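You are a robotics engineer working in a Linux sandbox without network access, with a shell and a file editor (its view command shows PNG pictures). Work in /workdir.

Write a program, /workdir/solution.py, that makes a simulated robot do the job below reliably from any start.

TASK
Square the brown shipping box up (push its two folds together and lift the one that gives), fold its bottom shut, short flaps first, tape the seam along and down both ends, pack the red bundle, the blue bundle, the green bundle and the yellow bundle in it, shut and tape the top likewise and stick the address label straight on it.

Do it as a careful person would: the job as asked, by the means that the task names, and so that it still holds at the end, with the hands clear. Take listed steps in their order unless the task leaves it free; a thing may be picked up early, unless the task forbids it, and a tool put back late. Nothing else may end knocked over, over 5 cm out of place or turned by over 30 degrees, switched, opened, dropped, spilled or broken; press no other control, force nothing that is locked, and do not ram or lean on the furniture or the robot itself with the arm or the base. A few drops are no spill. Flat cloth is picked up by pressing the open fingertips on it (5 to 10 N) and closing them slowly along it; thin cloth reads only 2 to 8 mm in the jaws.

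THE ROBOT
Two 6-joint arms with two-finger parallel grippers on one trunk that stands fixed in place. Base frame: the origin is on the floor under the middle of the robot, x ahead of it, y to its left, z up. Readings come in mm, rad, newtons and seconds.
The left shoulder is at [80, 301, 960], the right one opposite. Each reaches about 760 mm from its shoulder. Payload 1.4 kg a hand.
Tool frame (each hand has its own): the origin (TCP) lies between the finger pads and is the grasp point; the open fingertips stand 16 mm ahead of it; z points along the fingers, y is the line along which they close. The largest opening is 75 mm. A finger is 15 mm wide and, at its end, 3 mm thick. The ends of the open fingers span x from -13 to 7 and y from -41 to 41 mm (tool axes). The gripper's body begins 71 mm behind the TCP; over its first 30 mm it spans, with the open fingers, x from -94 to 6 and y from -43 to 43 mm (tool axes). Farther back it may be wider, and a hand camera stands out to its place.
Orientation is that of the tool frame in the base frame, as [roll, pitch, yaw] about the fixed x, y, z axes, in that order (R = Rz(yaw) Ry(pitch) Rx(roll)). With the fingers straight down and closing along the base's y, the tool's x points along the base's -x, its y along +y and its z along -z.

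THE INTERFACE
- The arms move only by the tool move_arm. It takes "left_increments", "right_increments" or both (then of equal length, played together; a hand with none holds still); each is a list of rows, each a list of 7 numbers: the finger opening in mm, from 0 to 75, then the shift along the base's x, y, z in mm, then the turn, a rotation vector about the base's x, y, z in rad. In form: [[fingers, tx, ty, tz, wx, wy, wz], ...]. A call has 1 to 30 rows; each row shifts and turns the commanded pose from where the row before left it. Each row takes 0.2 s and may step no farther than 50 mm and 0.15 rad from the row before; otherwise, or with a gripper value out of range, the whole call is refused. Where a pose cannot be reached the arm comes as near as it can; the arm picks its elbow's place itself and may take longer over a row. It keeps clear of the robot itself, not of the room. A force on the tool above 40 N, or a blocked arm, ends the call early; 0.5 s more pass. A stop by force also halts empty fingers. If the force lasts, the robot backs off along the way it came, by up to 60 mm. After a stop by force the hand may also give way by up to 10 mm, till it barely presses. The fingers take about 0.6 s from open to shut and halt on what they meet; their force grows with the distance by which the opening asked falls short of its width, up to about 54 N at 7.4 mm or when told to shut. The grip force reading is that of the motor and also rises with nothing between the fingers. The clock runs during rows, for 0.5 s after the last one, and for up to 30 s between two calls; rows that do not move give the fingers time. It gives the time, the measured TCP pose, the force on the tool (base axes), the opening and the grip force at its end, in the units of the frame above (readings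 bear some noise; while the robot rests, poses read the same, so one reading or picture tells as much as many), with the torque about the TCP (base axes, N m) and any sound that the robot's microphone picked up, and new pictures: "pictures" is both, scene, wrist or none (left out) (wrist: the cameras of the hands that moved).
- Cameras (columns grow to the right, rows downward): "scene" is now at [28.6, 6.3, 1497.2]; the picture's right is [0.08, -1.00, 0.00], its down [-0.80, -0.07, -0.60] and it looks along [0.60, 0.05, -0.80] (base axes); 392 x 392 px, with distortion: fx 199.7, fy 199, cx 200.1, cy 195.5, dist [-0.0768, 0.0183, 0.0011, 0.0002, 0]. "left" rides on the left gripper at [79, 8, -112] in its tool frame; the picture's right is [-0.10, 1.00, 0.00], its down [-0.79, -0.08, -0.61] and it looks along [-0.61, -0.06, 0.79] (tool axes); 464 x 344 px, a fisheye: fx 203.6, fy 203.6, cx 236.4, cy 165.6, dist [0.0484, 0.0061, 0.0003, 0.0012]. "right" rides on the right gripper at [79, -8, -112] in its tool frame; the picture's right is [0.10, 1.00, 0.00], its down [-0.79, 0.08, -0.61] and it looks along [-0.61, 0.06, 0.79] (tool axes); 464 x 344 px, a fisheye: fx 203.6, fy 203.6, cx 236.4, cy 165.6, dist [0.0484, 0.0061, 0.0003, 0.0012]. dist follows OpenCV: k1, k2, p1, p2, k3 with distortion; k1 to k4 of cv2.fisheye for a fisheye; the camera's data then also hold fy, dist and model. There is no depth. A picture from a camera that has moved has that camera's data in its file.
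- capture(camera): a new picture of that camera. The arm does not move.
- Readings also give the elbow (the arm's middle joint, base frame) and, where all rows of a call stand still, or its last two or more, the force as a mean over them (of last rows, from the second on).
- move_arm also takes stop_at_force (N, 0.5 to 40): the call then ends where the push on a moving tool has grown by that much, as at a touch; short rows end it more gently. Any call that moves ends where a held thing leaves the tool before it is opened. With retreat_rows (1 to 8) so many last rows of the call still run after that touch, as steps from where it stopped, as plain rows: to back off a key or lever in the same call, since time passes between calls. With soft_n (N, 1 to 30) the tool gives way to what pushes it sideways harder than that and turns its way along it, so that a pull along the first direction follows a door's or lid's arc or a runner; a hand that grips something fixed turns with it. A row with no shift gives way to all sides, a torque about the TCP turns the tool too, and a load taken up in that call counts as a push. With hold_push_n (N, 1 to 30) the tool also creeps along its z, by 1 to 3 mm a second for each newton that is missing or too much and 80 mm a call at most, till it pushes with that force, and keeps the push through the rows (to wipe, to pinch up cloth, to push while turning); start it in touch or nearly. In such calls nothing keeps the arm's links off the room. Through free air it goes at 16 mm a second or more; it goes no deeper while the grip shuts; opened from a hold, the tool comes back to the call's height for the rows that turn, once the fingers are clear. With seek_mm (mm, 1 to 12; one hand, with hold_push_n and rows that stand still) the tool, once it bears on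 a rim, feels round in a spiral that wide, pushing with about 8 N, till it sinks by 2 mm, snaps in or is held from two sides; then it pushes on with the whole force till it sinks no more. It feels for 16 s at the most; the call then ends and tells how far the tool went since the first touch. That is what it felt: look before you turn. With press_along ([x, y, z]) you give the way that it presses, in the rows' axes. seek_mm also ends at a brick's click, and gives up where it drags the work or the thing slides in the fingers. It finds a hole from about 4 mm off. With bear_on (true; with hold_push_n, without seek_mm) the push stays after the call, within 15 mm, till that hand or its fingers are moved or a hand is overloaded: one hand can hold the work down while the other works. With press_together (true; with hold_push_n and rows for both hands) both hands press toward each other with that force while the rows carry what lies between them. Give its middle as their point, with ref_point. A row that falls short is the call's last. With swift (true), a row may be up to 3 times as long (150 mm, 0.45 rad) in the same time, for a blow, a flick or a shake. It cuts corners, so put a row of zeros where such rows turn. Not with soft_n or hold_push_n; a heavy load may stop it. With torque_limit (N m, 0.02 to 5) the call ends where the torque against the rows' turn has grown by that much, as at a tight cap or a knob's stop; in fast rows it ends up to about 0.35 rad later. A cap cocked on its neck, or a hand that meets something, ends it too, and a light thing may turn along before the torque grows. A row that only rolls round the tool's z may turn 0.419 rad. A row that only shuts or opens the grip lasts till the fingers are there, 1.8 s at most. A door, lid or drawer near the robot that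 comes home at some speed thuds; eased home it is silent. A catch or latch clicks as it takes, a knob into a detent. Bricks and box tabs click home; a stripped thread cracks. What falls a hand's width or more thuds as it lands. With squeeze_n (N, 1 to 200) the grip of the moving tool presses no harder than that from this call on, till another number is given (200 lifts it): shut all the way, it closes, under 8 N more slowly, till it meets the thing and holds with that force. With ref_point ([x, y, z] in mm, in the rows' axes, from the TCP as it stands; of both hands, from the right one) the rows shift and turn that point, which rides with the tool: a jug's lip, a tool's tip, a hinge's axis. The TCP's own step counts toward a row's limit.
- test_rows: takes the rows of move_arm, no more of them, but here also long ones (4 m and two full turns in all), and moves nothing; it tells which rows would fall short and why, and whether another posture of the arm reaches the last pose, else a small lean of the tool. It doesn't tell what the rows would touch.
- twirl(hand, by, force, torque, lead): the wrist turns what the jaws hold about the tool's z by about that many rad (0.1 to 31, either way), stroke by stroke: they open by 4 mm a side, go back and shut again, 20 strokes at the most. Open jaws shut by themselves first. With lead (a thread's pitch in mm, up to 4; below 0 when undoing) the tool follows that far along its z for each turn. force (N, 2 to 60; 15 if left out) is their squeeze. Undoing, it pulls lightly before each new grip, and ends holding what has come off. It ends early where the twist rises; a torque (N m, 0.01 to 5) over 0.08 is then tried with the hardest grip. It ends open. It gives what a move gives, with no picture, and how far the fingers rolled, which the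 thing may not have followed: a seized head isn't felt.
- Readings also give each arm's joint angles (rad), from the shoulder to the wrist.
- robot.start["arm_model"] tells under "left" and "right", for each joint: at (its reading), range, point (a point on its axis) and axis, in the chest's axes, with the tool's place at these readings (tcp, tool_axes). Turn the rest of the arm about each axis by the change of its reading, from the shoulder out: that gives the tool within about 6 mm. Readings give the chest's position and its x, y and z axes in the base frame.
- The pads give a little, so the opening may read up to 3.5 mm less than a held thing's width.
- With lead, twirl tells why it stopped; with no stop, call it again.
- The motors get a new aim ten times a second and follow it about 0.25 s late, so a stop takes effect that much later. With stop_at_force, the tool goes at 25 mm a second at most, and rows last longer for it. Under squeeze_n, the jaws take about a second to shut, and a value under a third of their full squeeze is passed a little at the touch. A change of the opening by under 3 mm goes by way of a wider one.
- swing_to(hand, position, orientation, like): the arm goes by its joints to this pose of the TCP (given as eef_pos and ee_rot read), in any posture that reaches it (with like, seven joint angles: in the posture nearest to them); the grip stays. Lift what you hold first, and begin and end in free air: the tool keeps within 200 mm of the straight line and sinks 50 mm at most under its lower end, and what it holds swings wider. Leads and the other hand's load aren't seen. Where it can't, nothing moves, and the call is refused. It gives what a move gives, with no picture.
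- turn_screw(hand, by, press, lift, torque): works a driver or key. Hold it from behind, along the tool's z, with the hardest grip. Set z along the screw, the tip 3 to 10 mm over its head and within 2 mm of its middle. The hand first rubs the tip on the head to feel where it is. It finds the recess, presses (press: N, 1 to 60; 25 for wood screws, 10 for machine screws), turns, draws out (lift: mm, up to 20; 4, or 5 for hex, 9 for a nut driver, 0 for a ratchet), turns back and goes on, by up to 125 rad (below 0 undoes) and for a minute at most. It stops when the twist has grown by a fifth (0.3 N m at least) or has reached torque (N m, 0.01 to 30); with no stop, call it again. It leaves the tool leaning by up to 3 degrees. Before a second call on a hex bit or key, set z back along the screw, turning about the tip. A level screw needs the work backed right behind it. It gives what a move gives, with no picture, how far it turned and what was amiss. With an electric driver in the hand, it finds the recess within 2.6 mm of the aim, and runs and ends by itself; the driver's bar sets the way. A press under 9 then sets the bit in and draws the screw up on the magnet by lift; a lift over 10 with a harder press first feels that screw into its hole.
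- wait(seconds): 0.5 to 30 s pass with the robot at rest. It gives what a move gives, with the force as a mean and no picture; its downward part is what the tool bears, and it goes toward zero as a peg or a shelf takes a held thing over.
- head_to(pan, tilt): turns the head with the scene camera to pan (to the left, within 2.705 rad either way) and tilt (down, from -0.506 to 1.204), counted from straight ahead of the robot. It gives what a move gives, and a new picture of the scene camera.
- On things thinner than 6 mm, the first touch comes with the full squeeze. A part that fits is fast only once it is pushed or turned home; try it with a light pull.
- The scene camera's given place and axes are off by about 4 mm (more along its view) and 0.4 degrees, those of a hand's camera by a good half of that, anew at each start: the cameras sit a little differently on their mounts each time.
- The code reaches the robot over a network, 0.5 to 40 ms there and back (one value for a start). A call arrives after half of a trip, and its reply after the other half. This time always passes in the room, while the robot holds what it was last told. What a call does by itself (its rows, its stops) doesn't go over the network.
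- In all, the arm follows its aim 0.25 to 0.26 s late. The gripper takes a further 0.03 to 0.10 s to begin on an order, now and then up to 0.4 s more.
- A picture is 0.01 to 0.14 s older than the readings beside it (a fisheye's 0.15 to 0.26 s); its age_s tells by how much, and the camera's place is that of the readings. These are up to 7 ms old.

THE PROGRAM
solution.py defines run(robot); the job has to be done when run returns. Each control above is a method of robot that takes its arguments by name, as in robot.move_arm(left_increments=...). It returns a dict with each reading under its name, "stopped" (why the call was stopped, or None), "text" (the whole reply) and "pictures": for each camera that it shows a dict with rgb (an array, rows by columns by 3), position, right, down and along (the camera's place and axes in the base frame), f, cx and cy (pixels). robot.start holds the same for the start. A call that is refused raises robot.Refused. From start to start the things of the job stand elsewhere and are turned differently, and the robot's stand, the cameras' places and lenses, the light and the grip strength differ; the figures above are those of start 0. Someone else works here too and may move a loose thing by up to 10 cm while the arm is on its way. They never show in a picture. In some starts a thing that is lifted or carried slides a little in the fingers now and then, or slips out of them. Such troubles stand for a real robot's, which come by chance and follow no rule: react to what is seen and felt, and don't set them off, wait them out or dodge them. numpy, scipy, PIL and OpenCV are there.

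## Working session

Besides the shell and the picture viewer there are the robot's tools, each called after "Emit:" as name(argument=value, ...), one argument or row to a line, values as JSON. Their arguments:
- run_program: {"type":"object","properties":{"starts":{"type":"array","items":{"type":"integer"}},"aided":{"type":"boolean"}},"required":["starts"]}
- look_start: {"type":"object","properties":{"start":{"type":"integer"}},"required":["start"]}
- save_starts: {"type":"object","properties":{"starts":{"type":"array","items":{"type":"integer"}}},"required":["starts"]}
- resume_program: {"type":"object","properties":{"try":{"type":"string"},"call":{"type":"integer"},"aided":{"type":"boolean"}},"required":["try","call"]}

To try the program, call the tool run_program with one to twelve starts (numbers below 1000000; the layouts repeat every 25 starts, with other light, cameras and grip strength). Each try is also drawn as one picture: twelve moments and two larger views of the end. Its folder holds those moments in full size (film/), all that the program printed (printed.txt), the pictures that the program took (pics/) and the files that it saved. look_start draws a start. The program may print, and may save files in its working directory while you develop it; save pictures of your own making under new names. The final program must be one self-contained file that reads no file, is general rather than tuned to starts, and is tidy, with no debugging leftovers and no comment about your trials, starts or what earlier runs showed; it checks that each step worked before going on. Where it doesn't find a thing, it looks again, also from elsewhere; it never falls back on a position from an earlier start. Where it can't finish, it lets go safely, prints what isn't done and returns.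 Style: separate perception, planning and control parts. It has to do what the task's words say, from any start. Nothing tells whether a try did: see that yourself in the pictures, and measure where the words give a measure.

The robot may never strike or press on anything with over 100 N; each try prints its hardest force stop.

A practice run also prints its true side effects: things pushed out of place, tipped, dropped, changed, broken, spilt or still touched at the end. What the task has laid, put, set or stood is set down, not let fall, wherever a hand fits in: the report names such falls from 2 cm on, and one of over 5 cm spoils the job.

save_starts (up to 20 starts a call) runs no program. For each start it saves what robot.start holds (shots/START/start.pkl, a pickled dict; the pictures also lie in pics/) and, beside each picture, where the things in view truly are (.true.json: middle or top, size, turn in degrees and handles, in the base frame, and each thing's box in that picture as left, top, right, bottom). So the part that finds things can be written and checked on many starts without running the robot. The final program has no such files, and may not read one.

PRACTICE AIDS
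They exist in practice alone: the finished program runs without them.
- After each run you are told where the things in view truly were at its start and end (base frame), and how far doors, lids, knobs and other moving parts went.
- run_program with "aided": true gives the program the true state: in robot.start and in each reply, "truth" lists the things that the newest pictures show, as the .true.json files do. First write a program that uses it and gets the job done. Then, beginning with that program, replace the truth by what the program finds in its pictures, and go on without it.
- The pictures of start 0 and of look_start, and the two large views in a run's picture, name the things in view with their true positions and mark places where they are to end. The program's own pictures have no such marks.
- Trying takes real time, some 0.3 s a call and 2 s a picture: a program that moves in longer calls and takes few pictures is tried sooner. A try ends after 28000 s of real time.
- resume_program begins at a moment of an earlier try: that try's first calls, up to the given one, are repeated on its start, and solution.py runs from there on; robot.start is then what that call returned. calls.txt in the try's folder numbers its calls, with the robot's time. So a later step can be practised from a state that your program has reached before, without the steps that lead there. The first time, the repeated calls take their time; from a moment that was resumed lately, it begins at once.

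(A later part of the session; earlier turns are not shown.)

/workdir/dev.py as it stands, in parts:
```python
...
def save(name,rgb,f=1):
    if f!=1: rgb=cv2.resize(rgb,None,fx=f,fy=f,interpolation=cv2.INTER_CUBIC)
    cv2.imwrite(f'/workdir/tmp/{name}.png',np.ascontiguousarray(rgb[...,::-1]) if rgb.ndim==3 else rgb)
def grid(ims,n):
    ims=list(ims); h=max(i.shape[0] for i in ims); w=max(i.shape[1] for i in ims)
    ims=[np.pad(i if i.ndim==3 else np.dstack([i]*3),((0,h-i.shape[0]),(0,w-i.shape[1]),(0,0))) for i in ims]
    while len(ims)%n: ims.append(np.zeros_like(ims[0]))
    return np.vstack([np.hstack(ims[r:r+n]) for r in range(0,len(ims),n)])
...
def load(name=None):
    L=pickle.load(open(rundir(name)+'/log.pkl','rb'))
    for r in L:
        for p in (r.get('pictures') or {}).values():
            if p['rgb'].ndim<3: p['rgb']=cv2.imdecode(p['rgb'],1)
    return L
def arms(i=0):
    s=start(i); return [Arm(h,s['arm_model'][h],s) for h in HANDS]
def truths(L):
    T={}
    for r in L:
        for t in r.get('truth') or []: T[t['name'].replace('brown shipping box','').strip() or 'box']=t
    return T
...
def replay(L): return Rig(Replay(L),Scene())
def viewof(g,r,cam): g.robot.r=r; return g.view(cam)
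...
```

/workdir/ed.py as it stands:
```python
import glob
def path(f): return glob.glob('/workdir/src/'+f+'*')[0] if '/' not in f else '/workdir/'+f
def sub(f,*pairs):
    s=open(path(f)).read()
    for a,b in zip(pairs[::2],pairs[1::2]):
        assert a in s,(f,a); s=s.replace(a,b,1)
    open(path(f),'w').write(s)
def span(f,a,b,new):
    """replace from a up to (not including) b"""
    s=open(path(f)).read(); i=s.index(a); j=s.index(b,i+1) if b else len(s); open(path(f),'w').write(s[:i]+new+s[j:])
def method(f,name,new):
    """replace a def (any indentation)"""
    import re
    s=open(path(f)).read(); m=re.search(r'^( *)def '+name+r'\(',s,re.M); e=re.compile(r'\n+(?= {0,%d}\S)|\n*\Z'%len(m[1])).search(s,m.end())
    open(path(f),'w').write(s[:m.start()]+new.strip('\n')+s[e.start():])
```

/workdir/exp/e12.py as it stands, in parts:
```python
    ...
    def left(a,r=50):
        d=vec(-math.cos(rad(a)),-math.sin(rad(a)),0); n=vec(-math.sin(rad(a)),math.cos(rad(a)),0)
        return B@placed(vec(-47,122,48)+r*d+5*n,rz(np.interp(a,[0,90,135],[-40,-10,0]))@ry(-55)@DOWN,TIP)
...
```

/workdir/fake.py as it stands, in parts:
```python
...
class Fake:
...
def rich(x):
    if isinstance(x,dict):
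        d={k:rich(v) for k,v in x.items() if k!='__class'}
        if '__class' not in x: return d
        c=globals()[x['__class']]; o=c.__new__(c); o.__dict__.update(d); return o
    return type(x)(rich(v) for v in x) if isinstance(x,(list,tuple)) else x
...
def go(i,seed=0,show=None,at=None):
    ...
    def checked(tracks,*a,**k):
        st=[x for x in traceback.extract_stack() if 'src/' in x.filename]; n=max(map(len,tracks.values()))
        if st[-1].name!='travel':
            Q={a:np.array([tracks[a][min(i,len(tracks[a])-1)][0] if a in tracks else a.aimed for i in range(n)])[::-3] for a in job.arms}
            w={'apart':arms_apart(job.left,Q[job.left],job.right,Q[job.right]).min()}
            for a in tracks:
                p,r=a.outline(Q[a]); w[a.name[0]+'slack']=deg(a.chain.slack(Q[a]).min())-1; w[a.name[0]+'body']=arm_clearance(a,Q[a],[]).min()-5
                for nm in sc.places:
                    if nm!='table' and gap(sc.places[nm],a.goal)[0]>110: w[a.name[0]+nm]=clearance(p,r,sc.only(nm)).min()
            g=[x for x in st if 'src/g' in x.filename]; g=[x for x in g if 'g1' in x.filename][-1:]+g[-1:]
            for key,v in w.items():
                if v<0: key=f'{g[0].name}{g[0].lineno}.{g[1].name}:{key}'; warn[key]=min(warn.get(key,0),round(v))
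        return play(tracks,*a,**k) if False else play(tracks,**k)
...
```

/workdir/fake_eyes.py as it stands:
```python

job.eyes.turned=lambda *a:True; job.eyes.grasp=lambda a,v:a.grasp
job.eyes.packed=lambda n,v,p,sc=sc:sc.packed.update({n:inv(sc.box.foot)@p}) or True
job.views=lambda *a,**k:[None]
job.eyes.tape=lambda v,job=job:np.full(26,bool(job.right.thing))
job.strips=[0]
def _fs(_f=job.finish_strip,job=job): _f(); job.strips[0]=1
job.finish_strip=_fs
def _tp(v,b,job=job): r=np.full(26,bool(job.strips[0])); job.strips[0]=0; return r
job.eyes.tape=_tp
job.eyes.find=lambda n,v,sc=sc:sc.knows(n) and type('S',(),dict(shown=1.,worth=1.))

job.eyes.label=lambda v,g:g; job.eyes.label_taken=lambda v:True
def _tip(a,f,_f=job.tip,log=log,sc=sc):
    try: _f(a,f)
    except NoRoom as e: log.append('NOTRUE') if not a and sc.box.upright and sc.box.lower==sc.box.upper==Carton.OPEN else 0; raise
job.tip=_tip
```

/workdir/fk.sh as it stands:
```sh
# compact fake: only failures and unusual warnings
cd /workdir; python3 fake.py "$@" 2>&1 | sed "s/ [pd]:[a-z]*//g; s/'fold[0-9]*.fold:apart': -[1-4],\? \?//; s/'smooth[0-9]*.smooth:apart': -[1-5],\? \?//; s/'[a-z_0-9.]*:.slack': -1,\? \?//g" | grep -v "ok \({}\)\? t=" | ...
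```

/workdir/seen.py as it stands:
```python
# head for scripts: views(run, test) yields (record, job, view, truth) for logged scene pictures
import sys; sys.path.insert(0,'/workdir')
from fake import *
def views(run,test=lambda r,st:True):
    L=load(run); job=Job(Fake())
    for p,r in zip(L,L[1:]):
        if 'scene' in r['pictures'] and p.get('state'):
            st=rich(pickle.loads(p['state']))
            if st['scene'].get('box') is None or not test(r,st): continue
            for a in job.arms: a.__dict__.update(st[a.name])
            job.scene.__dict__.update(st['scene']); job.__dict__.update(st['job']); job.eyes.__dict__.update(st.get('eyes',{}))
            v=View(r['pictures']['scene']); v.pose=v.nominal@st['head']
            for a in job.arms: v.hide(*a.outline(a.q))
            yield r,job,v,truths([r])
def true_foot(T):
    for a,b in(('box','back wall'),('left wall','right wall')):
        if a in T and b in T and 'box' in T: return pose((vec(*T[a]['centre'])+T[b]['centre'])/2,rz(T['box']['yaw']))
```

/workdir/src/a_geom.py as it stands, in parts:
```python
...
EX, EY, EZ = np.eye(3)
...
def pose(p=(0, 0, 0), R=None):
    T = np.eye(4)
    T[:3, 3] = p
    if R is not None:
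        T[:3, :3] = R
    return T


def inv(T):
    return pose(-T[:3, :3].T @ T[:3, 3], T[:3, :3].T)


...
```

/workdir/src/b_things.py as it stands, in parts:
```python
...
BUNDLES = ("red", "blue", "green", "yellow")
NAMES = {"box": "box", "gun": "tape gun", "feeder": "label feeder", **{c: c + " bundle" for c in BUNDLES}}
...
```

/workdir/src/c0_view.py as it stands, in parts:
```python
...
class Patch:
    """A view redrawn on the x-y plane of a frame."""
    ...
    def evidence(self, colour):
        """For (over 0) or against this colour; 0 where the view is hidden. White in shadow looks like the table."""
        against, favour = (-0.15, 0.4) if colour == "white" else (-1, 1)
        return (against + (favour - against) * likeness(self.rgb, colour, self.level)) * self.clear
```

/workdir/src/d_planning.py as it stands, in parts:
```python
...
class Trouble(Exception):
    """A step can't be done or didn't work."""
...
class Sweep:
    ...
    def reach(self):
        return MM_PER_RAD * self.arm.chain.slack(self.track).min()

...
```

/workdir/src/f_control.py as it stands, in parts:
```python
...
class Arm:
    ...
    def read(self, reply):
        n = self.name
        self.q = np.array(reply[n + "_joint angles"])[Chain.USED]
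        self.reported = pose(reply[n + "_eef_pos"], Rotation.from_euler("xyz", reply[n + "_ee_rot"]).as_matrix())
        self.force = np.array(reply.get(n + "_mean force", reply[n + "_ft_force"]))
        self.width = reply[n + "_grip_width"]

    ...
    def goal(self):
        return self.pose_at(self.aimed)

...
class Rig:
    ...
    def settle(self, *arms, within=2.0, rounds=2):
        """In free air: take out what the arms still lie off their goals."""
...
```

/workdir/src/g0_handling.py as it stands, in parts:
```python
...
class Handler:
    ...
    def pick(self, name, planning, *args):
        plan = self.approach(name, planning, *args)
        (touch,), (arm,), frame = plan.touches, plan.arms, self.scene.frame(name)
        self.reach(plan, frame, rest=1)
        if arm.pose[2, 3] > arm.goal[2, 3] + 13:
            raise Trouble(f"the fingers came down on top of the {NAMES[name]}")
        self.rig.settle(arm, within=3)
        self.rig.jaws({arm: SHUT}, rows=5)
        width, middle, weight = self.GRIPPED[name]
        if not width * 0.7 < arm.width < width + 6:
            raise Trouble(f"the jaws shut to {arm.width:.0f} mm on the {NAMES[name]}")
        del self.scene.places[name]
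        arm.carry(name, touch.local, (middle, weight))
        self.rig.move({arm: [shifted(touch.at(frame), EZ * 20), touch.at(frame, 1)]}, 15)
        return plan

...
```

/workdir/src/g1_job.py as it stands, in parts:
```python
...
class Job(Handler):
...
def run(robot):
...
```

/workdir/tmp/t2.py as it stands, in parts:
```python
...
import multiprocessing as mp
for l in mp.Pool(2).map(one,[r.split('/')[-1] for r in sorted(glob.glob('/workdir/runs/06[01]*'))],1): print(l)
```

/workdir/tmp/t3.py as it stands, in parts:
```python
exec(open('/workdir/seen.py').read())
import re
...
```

```bash
cd /workdir && cat src/e0_handling.py; sed -n 110,203p src/e2_top.py
```

```text
# ============================================================================
# Planning: moving things about on the table
# ============================================================================
class Touch:
    """A hand on a thing: its pose in the thing's frame, its opening, and its way off in the thing's axes."""

    def __init__(self, arm, local, width, away=None):
        self.arm, self.local, self.width = arm, local, width
        self.away = 45 * EZ - 30 * local[:3, 2] if away is None else vec(*away)

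    def at(self, frame, off=0.0):
        return frame @ shifted(self.local, off * self.away)

    def way_in(self, frame):
        return [self.at(frame, off) for off in (1, 0.6, 0.3, 0)]


class Plan:
    """The hands on a thing, and the frames through which they take it."""

    def __init__(self, touches, way=(), result=None):
        self.touches, self.way, self.result = list(touches), list(way), result
        self.arms = [t.arm for t in self.touches]


def footprint(parts, margin=0.0):
    return np.vstack([type(p)(p.place, 2 * p.half + (0, 2 * margin, 0)).filling(30) for p in parts if p.half[2]])


class TablePlanner:
    """Chooses grasps, and places for the flat box, the bundles and the tape gun."""
    FIXED = ("leaflet", "feeder")
    TAPING_GRASP = pose((40, 0, -6), ry(-10) @ rz(180) @ DOWN)      # the only way round that reaches the box's ends

    def __init__(self, left, right, scene):
        self.left, self.right, self.scene = left, right, scene

    @property
    def station(self):
        """Where the box is worked on."""
        return vec(np.clip(self.scene.places["table"][0, 3] + 120, 435, 470), 25, TABLE)

    @staticmethod
    def parked(arm):
        """Out of the scene camera's view."""
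        return pose((200, 560 * arm.side, 1000), rz(50 * arm.side) @ DOWN)

    def vantage_points(self):
        """Tool poses from which both hand cameras see the flat box and the instruction card, in varied postures."""
        target = self.scene.box.foot[:3, 3] + (90, 0, 20)

        def looking(arm, x, y, z, roll):
            eye = vec(x, y * arm.side, z)
            return placed(eye, aim(target - eye, -EZ) @ rz(roll * arm.side) @ ry(18), (79, 0, -112))

        cameras = [(450, 400, 930, 0), (450, 280, 1000, 45), (250, 250, 1000, 90),
                   (250, 100, 1000, -90), (250, -50, 1000, 0), (250, 250, 1000, -90)]
        return [{self.left: looking(self.left, *cameras[a]), self.right: looking(self.right, *cameras[b])}
                for a, b in ((2, 5), (1, 3), (0, 4), (4, 0), (3, 1), (5, 2))]

    def lookouts(self, name):
        """A hand, and poses from which its camera sees what the box may hide from the head."""
        arm = self.left if name in BUNDLES else self.right
        return arm, [pose((x, y * arm.side, 960), rz(turn * arm.side) @ ry(-pitch) @ DOWN)
                     for x, y, turn, pitch in ((440, 320, -30, 10), (260, 400, 0, -10))]

    def way_out(self, arm):
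        """A short straight way to more room."""
        T, things = arm.goal, self.scene.blocks()
        if Sweep(arm, [T], arm.grip, things, None).room() > 2 * ROOMY:
            return T
        ways = [60 * unit(up * EZ - back * T[:3, 2] + aside * arm.side * EY)
                for up, back, aside in ((1, 0, 0), (1, 1, 0), (0, 1, 0), (1, 0, 2), (1, 1, 1))]
        options = [(shifted(T, way), 0, [Sweep(arm, [shifted(T, way / 2), shifted(T, way)], arm.grip, things, None)])
                   for way in ways]
        return best_few(options, 1, -np.inf)[0][1]

    def sweeps(self, arm, poses, width, *without, held=()):
        """The poses against the things, and against the table, which the hand may come closer to."""
        return [Sweep(arm, poses, width, self.scene.only("table"), allow=1.0, gain=4.0),
                Sweep(arm, poses, width, self.scene.blocks("table", *without), held)]

    def room_at(self, points, places, blocks):
        """For each place of a thing, how far its points stay from the blocks, and its middle from the table's rim."""
        points = apply(np.array(places), points)
        top = self.scene.only("table")[0]
        inside = -top.excess(apply(inv(top.place), points.mean(1)))[:, :2].max(1)
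        return np.minimum(inside - 48, clearance(points, 0, blocks))

    def in_the_way(self, name, zone):
        return clearance(apply(self.scene.frame(name), footprint(PARTS[name])), 0, zone) < 0

    def neighbours(self, name):
        """The box and the bundles that lie close to a bundle, the nearest first."""
        points = apply(self.scene.frame(name), footprint(PARTS[name]))
        gaps = {other: min(block.distance(points).min() for block in self.scene.only(other))
                for other in ("box", *BUNDLES) if other != name and other not in self.scene.packed and self.scene.knows(other)}
        return [other for other in sorted(gaps, key=gaps.get) if gaps[other] < 150]

    def grasps(self, name, pitches=(0, 15, 30, 42, 50), offsets=(0, -25, -45), place=None):
        """The best ways to take a bundle or the gun where it lies, or from a given place: (merit, touch)."""
        def option(arm, local, width, cost):
            touch = Touch(arm, local, width)
            return touch, cost, self.sweeps(arm, touch.way_in(self.scene.frame(name) if place is None else place), width, name)

        if name == "gun":
            options = [option(self.right, pose((u, 0, -4), ry(-pitch) @ DOWN), width, 0.05 * (pitch - u - width))
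                       for pitch, u, width in product(pitches, (30, 10), (55, 42))]
        else:
            options = [option(self.left, pose(R=rz(turn)) @ placed((u, 0, -8), ry(-pitch) @ DOWN, NAIL), width,
                              -0.1 * u - 0.5 * (width - 72))
                       for turn, pitch, u, width in product((0, 180), pitches, offsets, (72, 60))]
        return best_few(options, 8 if place is None else 1)

    def taping_grasp(self):
        return Touch(self.right, self.TAPING_GRASP, 55, (-8, 0, 58))

    def take_gun(self):
        touch = self.taping_grasp()
        sweeps = self.sweeps(self.right, touch.way_in(self.scene.frame("gun")), touch.width, "gun")
        return choose([(Plan([touch]), 0, sweeps)], "take the tape gun")

    def free_places(self, name, zone, for_use=False, without=()):
        """Places outside the zone, each with a cost that is low if the thing can be taken there for its use."""
        arm, height = (self.right, 29) if name == "gun" else (self.left, 17)
        radii, turns = ((range(230, 561, 25), (-112, -98, -85, -72, -35, 0, 35, 72, 85, 98, 112)) if name == "gun" else
                        (range(290, 511, 27), (-30, 0, 30, 150, 180, 210)))
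        places = np.array([pose((*arm.chain.base[:2], TABLE + height), rz(way)) @ pose(EX * radius, rz(turn))
                           for radius in radii for way in np.arange(-70, 70, 1500 / radius) for turn in turns])
        things, points = self.scene.blocks(name, "table", *without), footprint(PARTS[name])
        places = places[self.room_at(points[::9], places, things + zone) > -20]
        room = np.minimum(self.room_at(points, places, things) - 8, self.room_at(points, places, zone))
        if name == "gun":
            ways = places[:, None] @ np.array(self.taping_grasp().way_in(pose()))
            spare = MM_PER_RAD * arm.chain.slack(arm.solve(ways, rough=True)).min(1)
            spare = np.minimum(spare, arm_clearance(arm, arm.solve(ways[:, -1]), things, 55, ()))
        else:
            spare = clearance(apply(places, footprint(PARTS[name], 18)), 0, things)
        costs = 12 * ramp(spare, 22, 8) + 20 * (spare < 8) + 6 * ramp(room, 20, 6)
        return [(place, cost) for place, cost, free in zip(places, costs, room > 6) if free and not (for_use and cost > 20)]

    def setting_down(self, name, touch, place):
        return [Sweep(touch.arm, touch.way_in(place), min(touch.width, 62), self.scene.blocks("table", name))]

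    def move(self, name, places, grasps=None):
        """Take a thing to one of the places (with their costs)."""
        now = grasps[0][1].arm.goal if grasps else self.scene.frame(name)
        places = sorted(((place, cost + 0.01 * gap(now, place)[0]) for place, cost in places), key=lambda p: p[1])
        return choose(((Plan([touch], [place]), cost - merit, self.setting_down(name, touch, place))
                       for merit, touch in grasps or self.grasps(name) for place, cost in places[:250]),
                      f"move the {NAMES[name]}")

    def rake(self, name, zone):
        """Press on a bundle that can't be grasped where it lies, and draw it nearer and into line with the arm."""
        arm, now = self.left, self.scene.frame(name)
        things, out = self.scene.blocks(name, "table"), bearing(now[:3, 3] - arm.chain.base)
        ways, options = [], []
        for heading, far, turn in product((*range(-90, 91, 15), 120, 150, 180, 210, 240), (40, 80, 120, 170), range(-50, 51, 25)):
            way = between(now, nudged(now, *(rz(out + heading) @ EX * -far)[:2], turn), 5)
            room = self.room_at(footprint(PARTS[name]), way, things)
            if room[1:].min() > min(room[0] - 1, 8):
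                reach = way[-1][:3, 3] - arm.chain.base
                askew = abs(wrap(bearing(way[-1][:3, 0]) - bearing(reach), 180))
                beside = self.room_at(footprint(PARTS[name], 18), way[-1:], things + zone)[0]
                awkward = max(0, math.hypot(*reach[:2]) + 2 * askew - 570, 320 - math.hypot(*reach[:2]))
                ways.append((0.15 * awkward + 12 * ramp(beside, 15, -15) + 0.02 * far, way))
        for cost, way in sorted(ways, key=lambda w: w[0])[:50]:
            merit = max([-10, *(merit for merit, _ in self.grasps(name, (10, 30, 48), (0, -45), way[-1]))])
            for pitch, u in product((12, 30, 38, 45, 50), (-48, -25, 0, 25, 48)):
                touch = Touch(arm, placed((u, 0, 17), now[:3, :3].T @ rz(out) @ ry(-pitch) @ DOWN, NAIL), 24)
                poses = [touch.at(now, 1), *(touch.at(frame) for frame in way)]
                odd = abs(u) / 12 + np.interp(pitch, (12, GRIPPING, 45, 50), (4, 0, 5, 30))
                options.append((Plan([touch], way[1:]), cost + odd - merit, self.sweeps(arm, poses, touch.width, name)))
        return choose(options, f"draw the {NAMES[name]} nearer")



    def parting(self):
        """From the foot of the tape's near end, the gun draws away till the tape parts."""
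        box, arm, options = self.scene.box, self.right, []
        for far, aside, tilt in product((175, 200, 225), (-135, -105), (55, 70, 85)):
            guns = [rolling(box, 160, -58, 42), shifted(rolling(box, far, -40, tilt), EY * aside)]
            way = between(*(box.foot @ gun @ arm.grasp for gun in guns), 4)
            if math.hypot(far - 124, aside) > 135:
                options.append((way, 0.05 * tilt, [Sweep(arm, way, arm.width, self.scene.blocks("table"), None, allow=8)]))
        return best_few(options, 1, -np.inf)[0][1]

    def lowering(self, grasp):
        """Options for taking the next bundle down into the box: tool poses in the frame of the box's foot.

        The bundles go to the far end, so that the near short flap can be creased down past them.
        """
        y, tilt, layer = self.SLOTS[len(self.scene.packed)]
        foot, inside = self.scene.box.foot, self.scene.only("box", *self.scene.packed)
        for pitch, lean in product((0, -8), (0, 12, 22)):
            axes = rx(tilt) @ ry(-pitch) @ rz(0 if grasp[0, 0] < 0 else 180)
            height = 8 + 34 * layer - (PARTS["red"][0].corners() @ axes[2]).min()
            down = pose((34, y, height), axes) @ grasp
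            top = pose(down[:3, 3] + (0, -0.4 * y, 200 - 34 * layer), ry(-lean) @ down[:3, :3])
            way = between(top, shifted(down, EZ * 15), 5) + [shifted(down, EX * (6 + 14 * layer))]
            poses = [foot @ T for T in way]
            yield way, 0.1 * lean - 0.4 * pitch, [
                Sweep(self.left, poses, 50, inside, allow=12),
                Sweep(self.left, poses[:-1], 45, inside, [PARTS["red"][0].at(inv(grasp))], allow=10)]

    def take_for_packing(self, name):
        return choose(((Plan([touch]), cost - merit, sweeps) for merit, touch in self.grasps(name, (18, 24), (4,))
                       for _, cost, sweeps in self.lowering(touch.local)), f"pack the {NAMES[name]}")

    @property
    def packing_place(self):
        return pose((max(425, self.scene.places["table"][0, 3] + 105), 90, TABLE), rz(-25))

    def gun_returns(self, home):
        return [(nudged(home, x, y, 0), 0.3 * math.hypot(x, y)) for x, y in product((-18, 0, 18), (-22, 0, 22))
                if self.room_at(footprint(PARTS["gun"]), [nudged(home, x, y, 0)], self.scene.blocks("gun", "table")) > 6]

    def peeling(self, manner, without):
        """Options for taking the label. The steeper the hand, the wider it opens to get a finger under it."""
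        feeder = self.scene.frame("feeder")
        for pitch in (15, 22, 28, 35, 42):
            local = label_grasp(*manner, pitch)
            touch = Touch(self.right, local, 22 + 0.65 * pitch, -34 * local[:3, 2])
            poses = touch.way_in(feeder)
            yield touch, 0.5 * (pitch - 15), [
                *self.sweeps(self.right, poses + [shifted(poses[-1], EZ * 110)], touch.width, "feeder", *without),
                Sweep(self.right, poses, touch.width, self.scene.only("feeder")[:1], allow=4, gain=5)]

    def peelings(self, *without):
        """The handiest ways to take the label, were these things gone: (merit, plan). The result is the grasp."""
        for camera, turns in ((1, (20, 30, 38, 45)), (1, (10, 0, -15)), (-1, (0, -12, -25, -35, -45))):
            ways = [(merit - 0.2 * abs(turn - 32), Plan([touch], result=label_grasp(camera, turn)))
                    for turn in turns for merit, touch in best_few(self.peeling((camera, turn), without), 1, 3 + 4 * len(without))]
            if ways:
                return ways
        return []

    def sticking(self, box, grasp):
        """Options for laying the label: its side of the seam, its slope, and the turn of the hand that presses it."""
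        for side, slope, turn in product((-40, 42), (19, 26, 33), (-65, -90, -115)):
            poses = [laying(box, side, slope, h) @ grasp for h in (110, 50, 15)]
            poses += slipping_off(poses[-1])
            presses = [self.smoothing(x, y, turn).at(box.foot, off)
                       for x, y, off in ((30, side, 0), (30, side + 120, 2), (-32, side, 0))]
            low = Sweep(self.right, poses[2:], 8, [part.at(box.foot) for part in box.parts], gain=4)
            pressing = Sweep(self.left, presses, 24, self.scene.only(*self.FIXED))
            yield (side, slope, turn), 0.5 * (slope - 19) - 0.1 * turn, [
                *self.sweeps(self.right, poses, 8, "box", "gun"), low, pressing, Meeting(low, pressing)]

    def label_plans(self, box, peelings):
        """Those of the peelings after which the label can be laid on this box, the best first."""
        plans = [(a + b, plan) for a, plan in peelings for b, _ in best_few(self.sticking(box, plan.result), 1, 6)]
        return [plan for _, plan in sorted(plans, key=lambda p: -p[0])]

    def take_label(self):
        for plan in self.label_plans(self.scene.box, self.peelings()):
            return plan
        raise NoRoom("there is no room or reach to take the label and lay it on the box")

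    def label_feet(self):
        """Where the box could stand for labelling and, at a high cost, on its way there."""
        peelings = self.peelings("gun", "box")
        return [(foot, cost + 0.4 * abs(yaw) + 80 * (not self.label_plans(self.scene.box.changed(foot=foot), peelings)))
                for yaw in (0, 12, 24, 36) for foot, cost in self.feet(yaw, aside=70)[:3]]

    def smoothing(self, x, y, turn):
        """The left hand's fingertips on the lid."""
        return Touch(self.left, self.scene.box.lid @ placed((x, y, 0), rz(turn) @ ry(-GRIPPING) @ DOWN, NAIL), 24, (0, 0, 30))
```

```bash
cd /workdir && cat > tmp/e.py <<'E'
exec(open('/workdir/ed.py').read())
sub('g0','''        self.reach(plan, frame, rest=1)
        if arm.pose[2, 3] > arm.goal[2, 3] + 13:
            raise Trouble(f"the fingers came down on top of the {NAMES[name]}")
        self.rig.settle(arm, within=3)
''','''        self.reach(plan, frame, rest=1)
        for _ in range(2):
            self.rig.settle(arm, within=3, rounds=1)
            if arm.pose[2, 3] > arm.goal[2, 3] + 12:
                raise Trouble(f"the fingers came down on top of the {NAMES[name]}")
''')
E
python3 tmp/e.py; cat > tmp/t6.py <<'E'
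exec(open('/workdir/dev.py').read())
import re
for d in sorted(glob.glob('/workdir/runs/0[456]*')):
    if not os.path.exists(d+'/out.txt'): continue
    txt=open(d+'/out.txt').read()
    if 'held thing left' not in txt: continue
    L=pickle.load(open(d+'/log.pkl','rb'))
    for i,r in enumerate(L):
        if 'held thing left' in (r.get('stopped') or ''):
            h='left' if '(left' in r['stopped'] else 'right'; st=pickle.loads(L[i-1]['state']); th=st[h]['thing']
            j=i-1
            while j>0 and L[j].get('state') and pickle.loads(L[j]['state'])[h]['thing']: j-=1
            nm='blue tape gun' if th=='gun' else f'{th} bundle'
            t=next((truths([x])[nm] for x in L[i:] if nm in truths([x])),{})
            print(d[-11:],r['n'],f"t={r['time']:.0f}",th,f"held {r['time']-L[j+1]['time']:.1f}s z={r[h+'_eef_pos'][2]:.0f}",r['stopped'][:18],t.get('centre'),'tilt',t.get('tilt'))
E
python3 tmp/t6.py; grep -l "has slid" runs/*/out.txt
```

```text
/047_start0 39 t=56 gun held 2.3s z=860 stopped in row 8 ( [536.0, -301.0, 769.0] tilt 0
/047_start0 215 t=292 gun held 2.3s z=841 stopped in row 7 ( [433.0, -459.0, 769.0] tilt 0
/055_start0 219 t=346 gun held 55.5s z=1041 stopped in row 24  [452.0, -471.0, 767.0] tilt 176
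/057_start4 240 t=378 gun held 2.2s z=829 stopped in row 7 ( [428.0, -385.0, 769.0] tilt 0
059_start13 329 t=545 green held 2.9s z=856 stopped in row 4 ( [638.0, 419.0, 757.0] tilt 0
059_start14 171 t=274 gun held 4.4s z=962 stopped in row 8 ( [355.0, -394.0, 769.0] tilt 0
059_start14 366 t=603 green held 2.2s z=848 stopped in row 6 ( [558.0, 466.0, 757.0] tilt 0
060_start29 420 t=681 blue held 2.4s z=849 stopped in row 6 ( [451.0, 376.0, 757.0] tilt 0
060_start35 357 t=646 red held 2.4s z=841 stopped in row 6 ( [346.0, 426.0, 757.0] tilt 0
061_start56 350 t=608 red held 4.0s z=945 stopped in row 8 ( [514.0, 488.0, 757.0] tilt 0
runs/061_start55/out.txt
```

```bash
cd /workdir && sed -n 100,164p src/d_planning.py; cat src/c1_match.py | sed -n 1,149p
```

```text
    """Lists of via postures, the shortest first."""
    A, B = arm.pose_at(start), arm.pose_at(end)
    yield []
    for back, up in ((40, 0), (0, 50), (50, 50), (90, 20), (30, 110), (80, 130), (30, 200)):
        a, b = (arm.nearest(shifted(T, EZ * up - back * T[:3, 2])) for T in (A, B))
        yield from ([a], [b], [a, b])
    random = np.random.default_rng(0)
    for spread in np.linspace(0.15, 0.9, 250):
        a, b = (arm.nearest(shifted(T, (EZ * random.random() - T[:3, 2] * random.random()) * 90
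                                    + random.normal(size=3) * (30, 30, 0))) for T in (A, B))
        s = random.uniform(0.2, 0.8)
        middle = (1 - s) * a + s * b + spread * (random.normal(size=6) * 0.7 + (0, -0.5, -0.2, 0, 0, 0))
        yield [a, arm.chain.within(middle, 0.1), b]


def easing(arm, track, room):
    """By how much a track beats the clearance that it should gain on leaving its ends."""
    way = np.r_[0, np.cumsum(np.linalg.norm(np.diff(arm.pose_at(track)[:, :3, 3], axis=0), axis=1))]
    wanted = np.minimum(ROOMY, np.minimum(min(room[0], 15) + 0.12 * way, min(room[-1], 15) + 0.12 * (way[-1] - way)))
    return (room - wanted).min() + 3


def route(arm, start, end, blocks, other=None, other_posture=None):
    """A joint track that keeps clear of the blocks and the other arm, or None."""
    for vias in detours(arm, start, end):
        track = joint_track(arm, [start, *vias, end])
        for probe in (track, resampled(track, 3 * len(track))):
            if easing(arm, probe, arm_clearance(arm, probe, blocks)) < 0:
                break
        else:
            if other is None or easing(arm, track, arms_apart(arm, track, other, other_posture[None])) >= 0:
                return track
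    return None


def resampled(track, count):
    s = np.linspace(0, len(track) - 1, count)
    return np.column_stack([np.interp(s, np.arange(len(track)), joint) for joint in track.T])


def routes(arms, ends, blocks):
    """Stages ({arm: track}) that take the arms to their end postures: together if they can, else in turn."""
    left, right = (ends.get(arm, arm.aimed)[None] for arm in arms)
    if arms_apart(arms[0], left, arms[1], right)[0] < 0:
        raise NoRoom("the arms would meet")
    if len(ends) == 2:
        tracks = {arm: route(arm, arm.aimed, end, blocks) for arm, end in ends.items()}
        if all(t is not None for t in tracks.values()):
            count = max(len(t) for t in tracks.values())
            (a, ta), (b, tb) = ((arm, resampled(t, count)) for arm, t in tracks.items())
            apart = arms_apart(a, ta, b, tb)
            if apart.min() >= min(ROOMY, apart[0] - 3, apart[-1] - 3):
                return [{a: ta, b: tb}]
    for first, second in (arms, arms[::-1]):
        stages = []
        for arm, other, posture in ((first, second, second.aimed), (second, first, ends.get(first, first.aimed))):
            if arm in ends:
                stages.append({arm: route(arm, arm.aimed, ends[arm], blocks, other, posture)})
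                if stages[-1][arm] is None:
                    break
        else:
            return stages
    raise NoRoom("there is no free way for the " + " and the ".join(a.name for a in ends) + " arm")


# ============================================================================
# Perception: finding things by their coloured outlines
# ============================================================================
def climb(merit, start, steps, rounds=5):
    """Pattern search for the values with the highest merit."""
    best = np.array(start, float)
    top = merit(best)
    moves = np.diag(np.array(steps, float))
    moves = [*moves, *(a + s * b for i, a in enumerate(moves) for b in moves[:i] for s in (1, -1))]
    for scale in 0.5 ** np.arange(rounds):
        for _ in range(12):
            before = top
            for move, sign in product(moves, (1, -1)):
                trial = best + sign * scale * move
                value = merit(trial)
                if value > top:
                    best, top = trial, value
            if top == before:
                break
    return best


class Overlay:
    """Lays coloured parts over a patch and tells how well they fit."""

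    def __init__(self, patch, parts):
        self.patch = patch
        self.colours = sorted({p.colour for p in parts if p.colour})
        self.evidence = [patch.evidence(c) for c in self.colours]

    def masks(self, parts, place):
        canvas = np.zeros_like(self.patch.clear)
        for part in parts:
            if part.colour:
                self.patch.paint(canvas, apply(place, part.corners()), 1 + self.colours.index(part.colour))
        return [canvas == 1 + k for k in range(len(self.colours))]

    def merit(self, parts, place):
        return sum(e[m].sum() for e, m in zip(self.evidence, self.masks(parts, place)))

    def tally(self, parts, place):
        """Pixel counts: of the thing, of it in view, of the right colour there, and of that colour just around it."""
        masks = self.masks(parts, place)
        whole = np.any(masks, axis=0)
        size = 2 * int(0.07 * math.sqrt(whole.sum())) + 3
        around = (cv2.dilate(whole.astype(np.uint8), np.ones((size, size))) > 0) & ~whole
        return (whole.sum(), self.patch.clear[whole].sum(), sum((e[m] > 0).sum() for e, m in zip(self.evidence, masks)),
                sum((e[around] > 0).sum() for e, c in zip(self.evidence, self.colours) if c != "dark"))


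class Sighting:
    """A thing fitted into views, starting from a guess. Shape gives its parts for any further unknowns."""

    def __init__(self, views, shape, guess, hidden_by=(), unknowns=(), steps=()):
        parts = shape(*unknowns)
        corners = np.vstack([p.corners() for p in parts if p.colour])
        middle, radius = (corners.max(0) + corners.min(0)) / 2, np.linalg.norm(np.ptp(corners, axis=0)) / 2
        centre, half = apply(guess, middle), 1.25 * radius + 40
        overlays = [Overlay(Patch(v, pose(centre, aim(v.pose[:3, 3] - centre, EX + 0.01 * EY)), (half, half), half / 110,
                                  hidden_by), parts) for v in views]
        start, steps = vec(0, 0, 0, *unknowns), vec(8, 8, deg(8 / radius), *steps)

        def guessed(v):
            return shape(*v[3:]), guess @ pose(middle + (v[0], v[1], 0), rz(v[2])) @ pose(-middle)

        def merit(v):
            thing = guessed(v)
            return sum(o.merit(*thing) for o in overlays) - 3 * np.abs((v - start) / steps).sum()

        best = climb(merit, start, steps)
        parts, self.place = guessed(best)
        self.unknowns = best[3:]
        whole, clear, inside, spilt = np.array([o.tally(parts, self.place) for o in overlays], float).T
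        self.shown = (clear / np.maximum(whole, 1)).max()
        self.worth = ramp(self.shown, 0.05, 0.35) * inside.sum() / max((clear + spilt).sum(), 1)     # 1 is perfect


def likely_places(view, parts, guess, half_size, turns, hidden_by=(), count=4):
    """The places, within half_size of a guess, at which the parts best cover their colours."""
    frame = pose(guess[:3, 3])
    overlay = Overlay(Patch(view, frame, half_size, 4.0, hidden_by), parts)
    found = []
    for turn in turns:
        place = nudged(guess, 0, 0, turn)
        masks = overlay.masks(parts, place)
        x, y, w, h = cv2.boundingRect(np.any(masks, axis=0).astype(np.uint8))
        merit = sum(cv2.matchTemplate(e, m[y:y + h, x:x + w].astype(np.float32), cv2.TM_CCORR) / max(m.sum(), 1)
                    for e, m in zip(overlay.evidence, masks))
        _, top, _, (u, v) = cv2.minMaxLoc(merit)
        found.append((top, nudged(place, 4.0 * (u - x), 4.0 * (v - y), 0)))
    places = []
    for _, place in sorted(found, key=lambda f: -f[0]):
        if all(np.greater(gap(place, better), (70, 0.4)).any() for better in places):
            places.append(place)
    return places[:count]


def along(segments, count):
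    """Points spread over segments, and the segments' directions there."""
    segments = np.asarray(segments, float)
    s = np.linspace(0.04, 0.96, count)[:, None]
    points = segments[:, :1] * (1 - s) + segments[:, 1:] * s
    return points.reshape(-1, 3), np.repeat([unit(b - a) for a, b in segments], count, axis=0)


def edge_pixels(view, points, directions, camera=None):
    """Where edge points show, and the picture's direction toward the edge's left (seen from above or the front)."""
    pixels = view.project(points, camera)
    tangent = view.project(points + directions, camera) - pixels
    return pixels, tangent[..., ::-1] * (1, -1) / (np.linalg.norm(tangent, axis=-1, keepdims=True) + 1e-9)


def contrast(view, points, directions, blur):
    """By what share the picture is brighter on the left of each edge point than on its right."""
    shade = cv2.GaussianBlur(np.log(view.balanced.mean(-1) + 20), (0, 0), blur)
    pixels, left = edge_pixels(view, points, directions)
    a, b = pixels + 1.3 * blur * left, pixels - 1.3 * blur * left
    return (lookup(shade, a) - lookup(shade, b)) * lookup(view.clear, a) * lookup(view.clear, b)


LEAFLET_EDGES = along([LEAFLET.corners()[list(ends)] for ends in ((2, 0), (0, 1), (1, 3), (3, 2))], 16)


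def find_leaflet(view):
    """The foot of the instruction card that leans behind the box."""
    points, directions = LEAFLET_EDGES
    feet = lattice(np.arange(540, 920, 5), np.arange(-300, 350, 5), [TABLE])
    turns = range(-20, 21, 2)
    merit = np.array([np.clip(contrast(view, points @ rz(t).T + feet[:, None], directions @ rz(t).T, 1.0), -0.15, 0.15)
                      .mean(1) for t in turns])
    turn, foot = np.unravel_index(merit.argmax(), merit.shape)
    return pose(feet[foot], rz(turns[turn]))


def find_table(view):
    """The middle of the table's front edge: the farthest long line across, and between its two side edges."""
    def strength(segments, places):
        points, directions = along(segments, 50)
        rows = np.array([apply(T, points) for T in places]), np.array([directions @ T[:3, :3].T for T in places])
        return np.minimum(np.abs(contrast(view, *rows, 0.7)), 0.1).mean(1) / 0.1

    places = [pose((x, 0, TABLE), rz(turn)) for x in range(160, 420, 3) for turn in np.arange(-14, 14.1, 0.5)]
    front = strength([((0, -520, 0), (0, 520, 0))], places)
    farthest = max(T[0, 3] for T, s in zip(places, front) if s > 0.75 * front.max())
    edge = max(zip(places, front), key=lambda f: f[1] * (f[0][0, 3] > farthest - 7))[0]
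    places = [edge @ pose(EY * y) for y in range(-220, 221, 4)]
    return places[strength([((20, y, 0), (700, y, 0)) for y in (-650, 650)], places).argmax()]
```

```bash
cd /workdir && sed -n 48,128p src/c0_view.py; cat > tmp/t7.py <<'E'
exec(open('/workdir/seen.py').read())
def one(run):
    L=load(run); out=[]; job=Job(Fake()); ims=[]
    for p,r in zip(L,L[1:]):
        if 'left' in r['pictures'] and r.get('state') and p.get('state'):
            a,b=(rich(pickle.loads(x['state'])) for x in(p,r))
            if len(b['scene']['packed'])>len(a['scene']['packed']):
                g=replay(L); g.scene.__dict__.update(b['scene'])
                for h,arm in g.arms.items(): arm.__dict__.update(b[h])
                v=viewof(g,r,'left'); S=g.scene; n=len(S.packed); o=[]
                P=Patch(v,S.box.foot@pose(EZ*(42+34*((n-1)//2))),(115,80),2.0,[])
                out.append(' '.join('%4d'%(4*(cv2.erode((P.evidence(c)>0).astype(np.uint8),np.ones((3,3)))).sum()) for c in BUNDLES)); ims.append(v.rgb[::-1,::-1])
                T=inv(S.box.foot)@g.left.pose
    if run.endswith('38'): save('a',grid(ims,4),.65); print(T)
    return run+' '+' | '.join(out)
import multiprocessing as mp
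for l in mp.Pool(2).map(one,[r.split('/')[-1] for r in sorted(glob.glob('/workdir/runs/06[01]*'))],1): print(l)
E
python3 tmp/t7.py
```

```text
        cv2.circle(self.clear, tuple(self.centre.astype(int)), 228 if self.fisheye else 1000, 1, -1)

    def _bend(self, xy):
        k1, k2, p1, p2, k3 = self.dist
        x, y = xy[..., 0], xy[..., 1]
        r2 = np.minimum(x * x + y * y, 4.0)
        g = 1 + r2 * (k1 + r2 * (k2 + r2 * k3))
        return np.stack([x * g + 2 * p1 * x * y + p2 * (r2 + 2 * x * x),
                         y * g + p1 * (r2 + 2 * y * y) + 2 * p2 * x * y], -1)

    def _fish(self, a):
        k, a2 = self.dist, a * a
        return a * (1 + a2 * (k[0] + a2 * (k[1] + a2 * (k[2] + a2 * k[3]))))

    def project(self, points, camera=None):
        c = apply(inv(self.pose if camera is None else camera), points)
        if self.fisheye:
            r = np.maximum(np.hypot(c[..., 0], c[..., 1]), 1e-9)
            xy = c[..., :2] * (self._fish(np.arctan2(r, c[..., 2])) / r)[..., None]
        else:
            xy = self._bend(c[..., :2] / np.maximum(c[..., 2:], 1.0))
        return xy * self.focal + self.centre

    def sample(self, points, image=None):
        """The picture's values at a grid of points in space."""
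        return lookup(self.rgb if image is None else image, self.project(points))

    def hide(self, middles, radii, margin=9.0):
        """Blank out what balls in space cover."""
        local = apply(inv(self.pose), middles)
        far = np.linalg.norm(local, axis=1)
        seen = (far > radii + 50) & (local[:, 2] > 0.3 * far)
        sizes = (radii + margin) * self.focal[0] / (far if self.fisheye else np.maximum(local[:, 2], 1) * 0.85)
        for pixel, size in zip(self.project(middles[seen]).round().astype(int), sizes[seen]):
            cv2.circle(self.clear, tuple(pixel), int(size), 0, -1)
        self.clear = cv2.morphologyEx(self.clear, cv2.MORPH_OPEN, np.ones((7, 7)))

    @cached_property
    def balanced(self):
        """The picture without its colour cast."""
        rgb = self.rgb.astype(np.float32)
        pixels = rgb[(rgb.max(-1) < 245) & (rgb.min(-1) > 55)][::7]
        tint = chroma(pixels)
        grey = np.abs(tint) <= np.percentile(np.abs(tint), 30)
        for _ in range(4):
            grey = np.abs(tint - tint[grey].mean()) <= max(0.06, np.percentile(np.abs(tint - tint[grey].mean()), 10))
        cast = pixels[grey].mean(0) * np.float32([0.98, 1.0, 1.025])
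        return rgb * (cast.mean() / cast)


class Patch:
    """A view redrawn on the x-y plane of a frame."""

    def __init__(self, view, frame, half_size, pitch, hidden_by=()):
        self.frame, self.pitch = frame, pitch
        self.corner, self.eye = -np.array(half_size, float), apply(inv(frame), view.pose[:3, 3])
        x, y = np.meshgrid(*(np.arange(-h, h, pitch) for h in half_size))
        pixels = view.project(apply(frame, np.dstack([x, y, 0 * x])))
        self.rgb, self.clear = lookup(view.balanced, pixels), lookup(view.clear, pixels)
        for block in hidden_by:
            self.paint(self.clear, block.corners(), 0)
        self.level = np.median(self.rgb[self.clear > 0].mean(-1)) + 1 if self.clear.any() else 1.0

    def paint(self, canvas, corners, value):
        """Draw the outline of a convex body, as far as it lies ahead of the camera."""
        rays = apply(inv(self.frame), corners) - self.eye
        depth = -rays[:, 2:] - 25
        if depth.min() < 0:
            ahead = depth[:, 0] > 0
            a, b, da, db = rays[ahead, None], rays[~ahead], depth[ahead, None], depth[~ahead]
            rays = np.vstack([rays[ahead], *(a + (b - a) * da / (da - db))])
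        if len(rays):
            pixels = (self.eye[:2] - rays[:, :2] * self.eye[2] / rays[:, 2:] - self.corner) / self.pitch
            cv2.fillConvexPoly(canvas, cv2.convexHull(np.round(pixels * 16).astype(np.int32)), value, shift=4)

    def evidence(self, colour):
        """For (over 0) or against this colour; 0 where the view is hidden. White in shadow looks like the table."""
        against, favour = (-0.15, 0.4) if colour == "white" else (-1, 1)
        return (against + (favour - against) * likeness(self.rgb, colour, self.level)) * self.clear


060_start25 1568    0    0    0 | 1624 1400    0    0 |    0  996 1360    0 |    0    0 1340 1496
060_start27 1472    0    0    0 | 1588 1348    0    0 |    0  948 1344    0 |    0    0 1344 1600
060_start28 1156    0    0    0 | 1172 1276    0    0 |    0 1016 1244    0 |    0    0 1352 1572
060_start29 1400    0    0    0 | 1544 1332    0    0 |    0  936 1204    0 |    0    0 1292 1608
060_start30 
060_start31 1392    0    0    0 | 1224 1152    0    0 |    8  964 1160    0 |    0    0 1200 1464
060_start32 1428    0    0    0 | 1524 1196    0    0 |    0  880 1132    0 |    0    0 1240 1608
060_start33 1448    0    0    0 | 1532 1340    0    0 |    0  956 1316    0 |    0    0 1356 1620
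060_start34 1328    0    0    0 | 1552 1216    0    0 |    0  912 1204    0 |    0    0 1260 1552
060_start35 1464    0    0    0 | 1460 1256    0    0 |    0  920 1248    0 |    0    0 1304 1512
060_start36 1440    0    0    0 | 1548 1320    0    0 |    0  944 1276    0 |    0    0 1308 1600
060_start37 1452    0    0    0 | 1452 1288    0    0 |    0  960 1140    0 |    0    0 1204 1560
061_start26 
061_start38 1544    0    0    0 | 1404 1328    0    0 |    0  976 1296    0 |    0    0 1388 1580
061_start39 1416    0    0    0 | 1508 1216    0    0 |    0  972 1180    0 |    0    0 1208 1504
061_start50 1524    0    0    0 | 1540 1296    0    0 |    0  980 1324    0 |    0    0 1240 1556
061_start52 1496    0    0    0 | 1480 1272    0    0 |    0  972 1244    0 |    0    0 1276 1588
061_start53 1484    0    0    0 | 1504 1120    0    0 |    0  952 1188    0 |    0    0 1196 1524
061_start54 1484    0    0    0 | 1564 1272    0    0 |    0  964 1248    0 |    0    0 1260 1636
061_start55 1480    0    0    0 | 1516 1244    0    0 |    0  924 1256    0 |    0    0 1280 1556
061_start56 1572    0    0    0 | 1368 1208    0    0 |    4  944 1204    0 |    0    0 1352 1488
061_start57 1332    0    0    0 | 1316 1124    0    0 |    0  872 1296    0 |    0    0 1312 1508
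061_start58 1544    0    0    0 | 1308 1036    0    0 |    0  944 1264    0 |    0    0 1272 1608
061_start59 1428    0    0    0 | 1344 1300    0    0 |    0  904 1272    0 |    0    0 1304 1628
```

View /workdir/tmp/a.png

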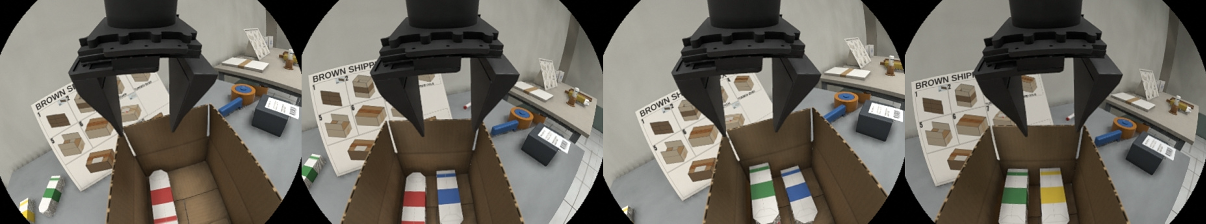

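```bash
cd /workdir && sed -i "s/g=\[x for x in g if 'g1' in x.filename\]\[-1:\]+g\[-1:\]/g=([x for x in g if 'g1' in x.filename][-1:] or g[1:2])+g[-1:]/" fake.py; INJECT=1 T=400 timeout 570 sh fk.sh 0 1 2 3 4 5 6 7 8 9 10 11 | grep -v "^Trying again: the robot stopped" | cut -c1-400 | tail -40
```

```text
Trying again: the left arm can't reach [377. 427. 901.].
Trying again: the left arm can't reach [377. 427. 901.].
1/0 FAIL 2 squaring the box up: the left arm can't reach [377. 427. 901.] @square89<attempt18 box[457.  20.] -0 AFTER square91 {} t=185 cpu=8
Trying again: the green bundle isn't to be seen.
Trying again: the green bundle isn't to be seen.
2/0 FAIL 9 packing the green bundle: the green bundle isn't to be seen @locate72<approach77<pick105<take_bundle409<pack392<attempt18 box[425.  90.] -25 AFTER pack393>lower_bundle424>release141 {} t=609 cpu=44
0/0 ok RAKE38 {} t=919 cpu=77
Trying again: the tape gun isn't to be seen.
Trying again: the tape gun isn't to be seen.
3/0 FAIL 14 putting the tape gun back: the tape gun isn't to be seen @locate72<gun_is_back359<put_gun_back364<attempt18 box[435.  95.] 0 AFTER put_gun_back370>put134>release141 {} t=1011 cpu=67
Trying again: there is no room or reach to turn the box.
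Trying again: there is no room or reach to turn the box.
5/0 FAIL 3 standing the box bottom up: there is no room or reach to turn the box @approach79<tip131<quarter_turn126<stand_up99<attempt18 box[435.  25.] -81 AFTER stand_up99>quarter_turn125>tip141>reach99 NOTRUE NOTRUE NOTRUE {} t=153 cpu=21
Trying again: the yellow bundle isn't to be seen.
Trying again: the yellow bundle isn't to be seen.
6/0 FAIL 10 packing the yellow bundle: the yellow bundle isn't to be seen @locate72<approach77<pick105<take_bundle409<pack392<attempt18 box[425.  90.] -25 AFTER pack393>lower_bundle424>release140  t=665 cpu=52
Trying again: the yellow bundle isn't to be seen.
Trying again: the yellow bundle isn't to be seen.
7/0 FAIL 10 packing the yellow bundle: the yellow bundle isn't to be seen @locate72<approach77<pick105<take_bundle409<pack392<attempt18 box[425.  90.] -25 AFTER pack392>take_bundle410>lay_ready379>shift158>put134>release141  t=723 cpu=57
Trying again: there is no room or reach to turn the box.
Trying again: there is no room or reach to turn the box.
8/0 FAIL 3 standing the box bottom up: there is no room or reach to turn the box @approach79<tip131<quarter_turn126<stand_up99<attempt18 box[435.  25.] -81 AFTER stand_up99>quarter_turn125>tip141>reach99 NOTRUE NOTRUE NOTRUE {} t=170 cpu=26
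Trying again: the red bundle isn't to be seen.
Trying again: the red bundle isn't to be seen.
10/0 FAIL 7 packing the red bundle: the red bundle isn't to be seen @locate72<approach77<pick105<take_bundle409<pack392<attempt18 box[425.  90.] -25 AFTER pack392>take_bundle407>bring_box152>swing168  t=500 cpu=35
Trying again: the blue bundle isn't to be seen.
Trying again: the blue bundle isn't to be seen.
9/0 FAIL 8 packing the blue bundle: the blue bundle isn't to be seen @locate72<approach77<pick105<take_bundle409<pack392<attempt18 box[425.  90.] -25 AFTER pack393>lower_bundle425 RAKE38 {'lay_ready379.reach:lred': 0} t=574 cpu=63
Trying again: the green bundle isn't to be seen.
Trying again: the green bundle isn't to be seen.
11/0 FAIL 9 packing the green bundle: the green bundle isn't to be seen @locate72<approach77<pick105<take_bundle409<pack392<attempt18 box[425.  90.] -25 AFTER pack393>lower_bundle424>release140 RAKE30  t=729 cpu=93
```

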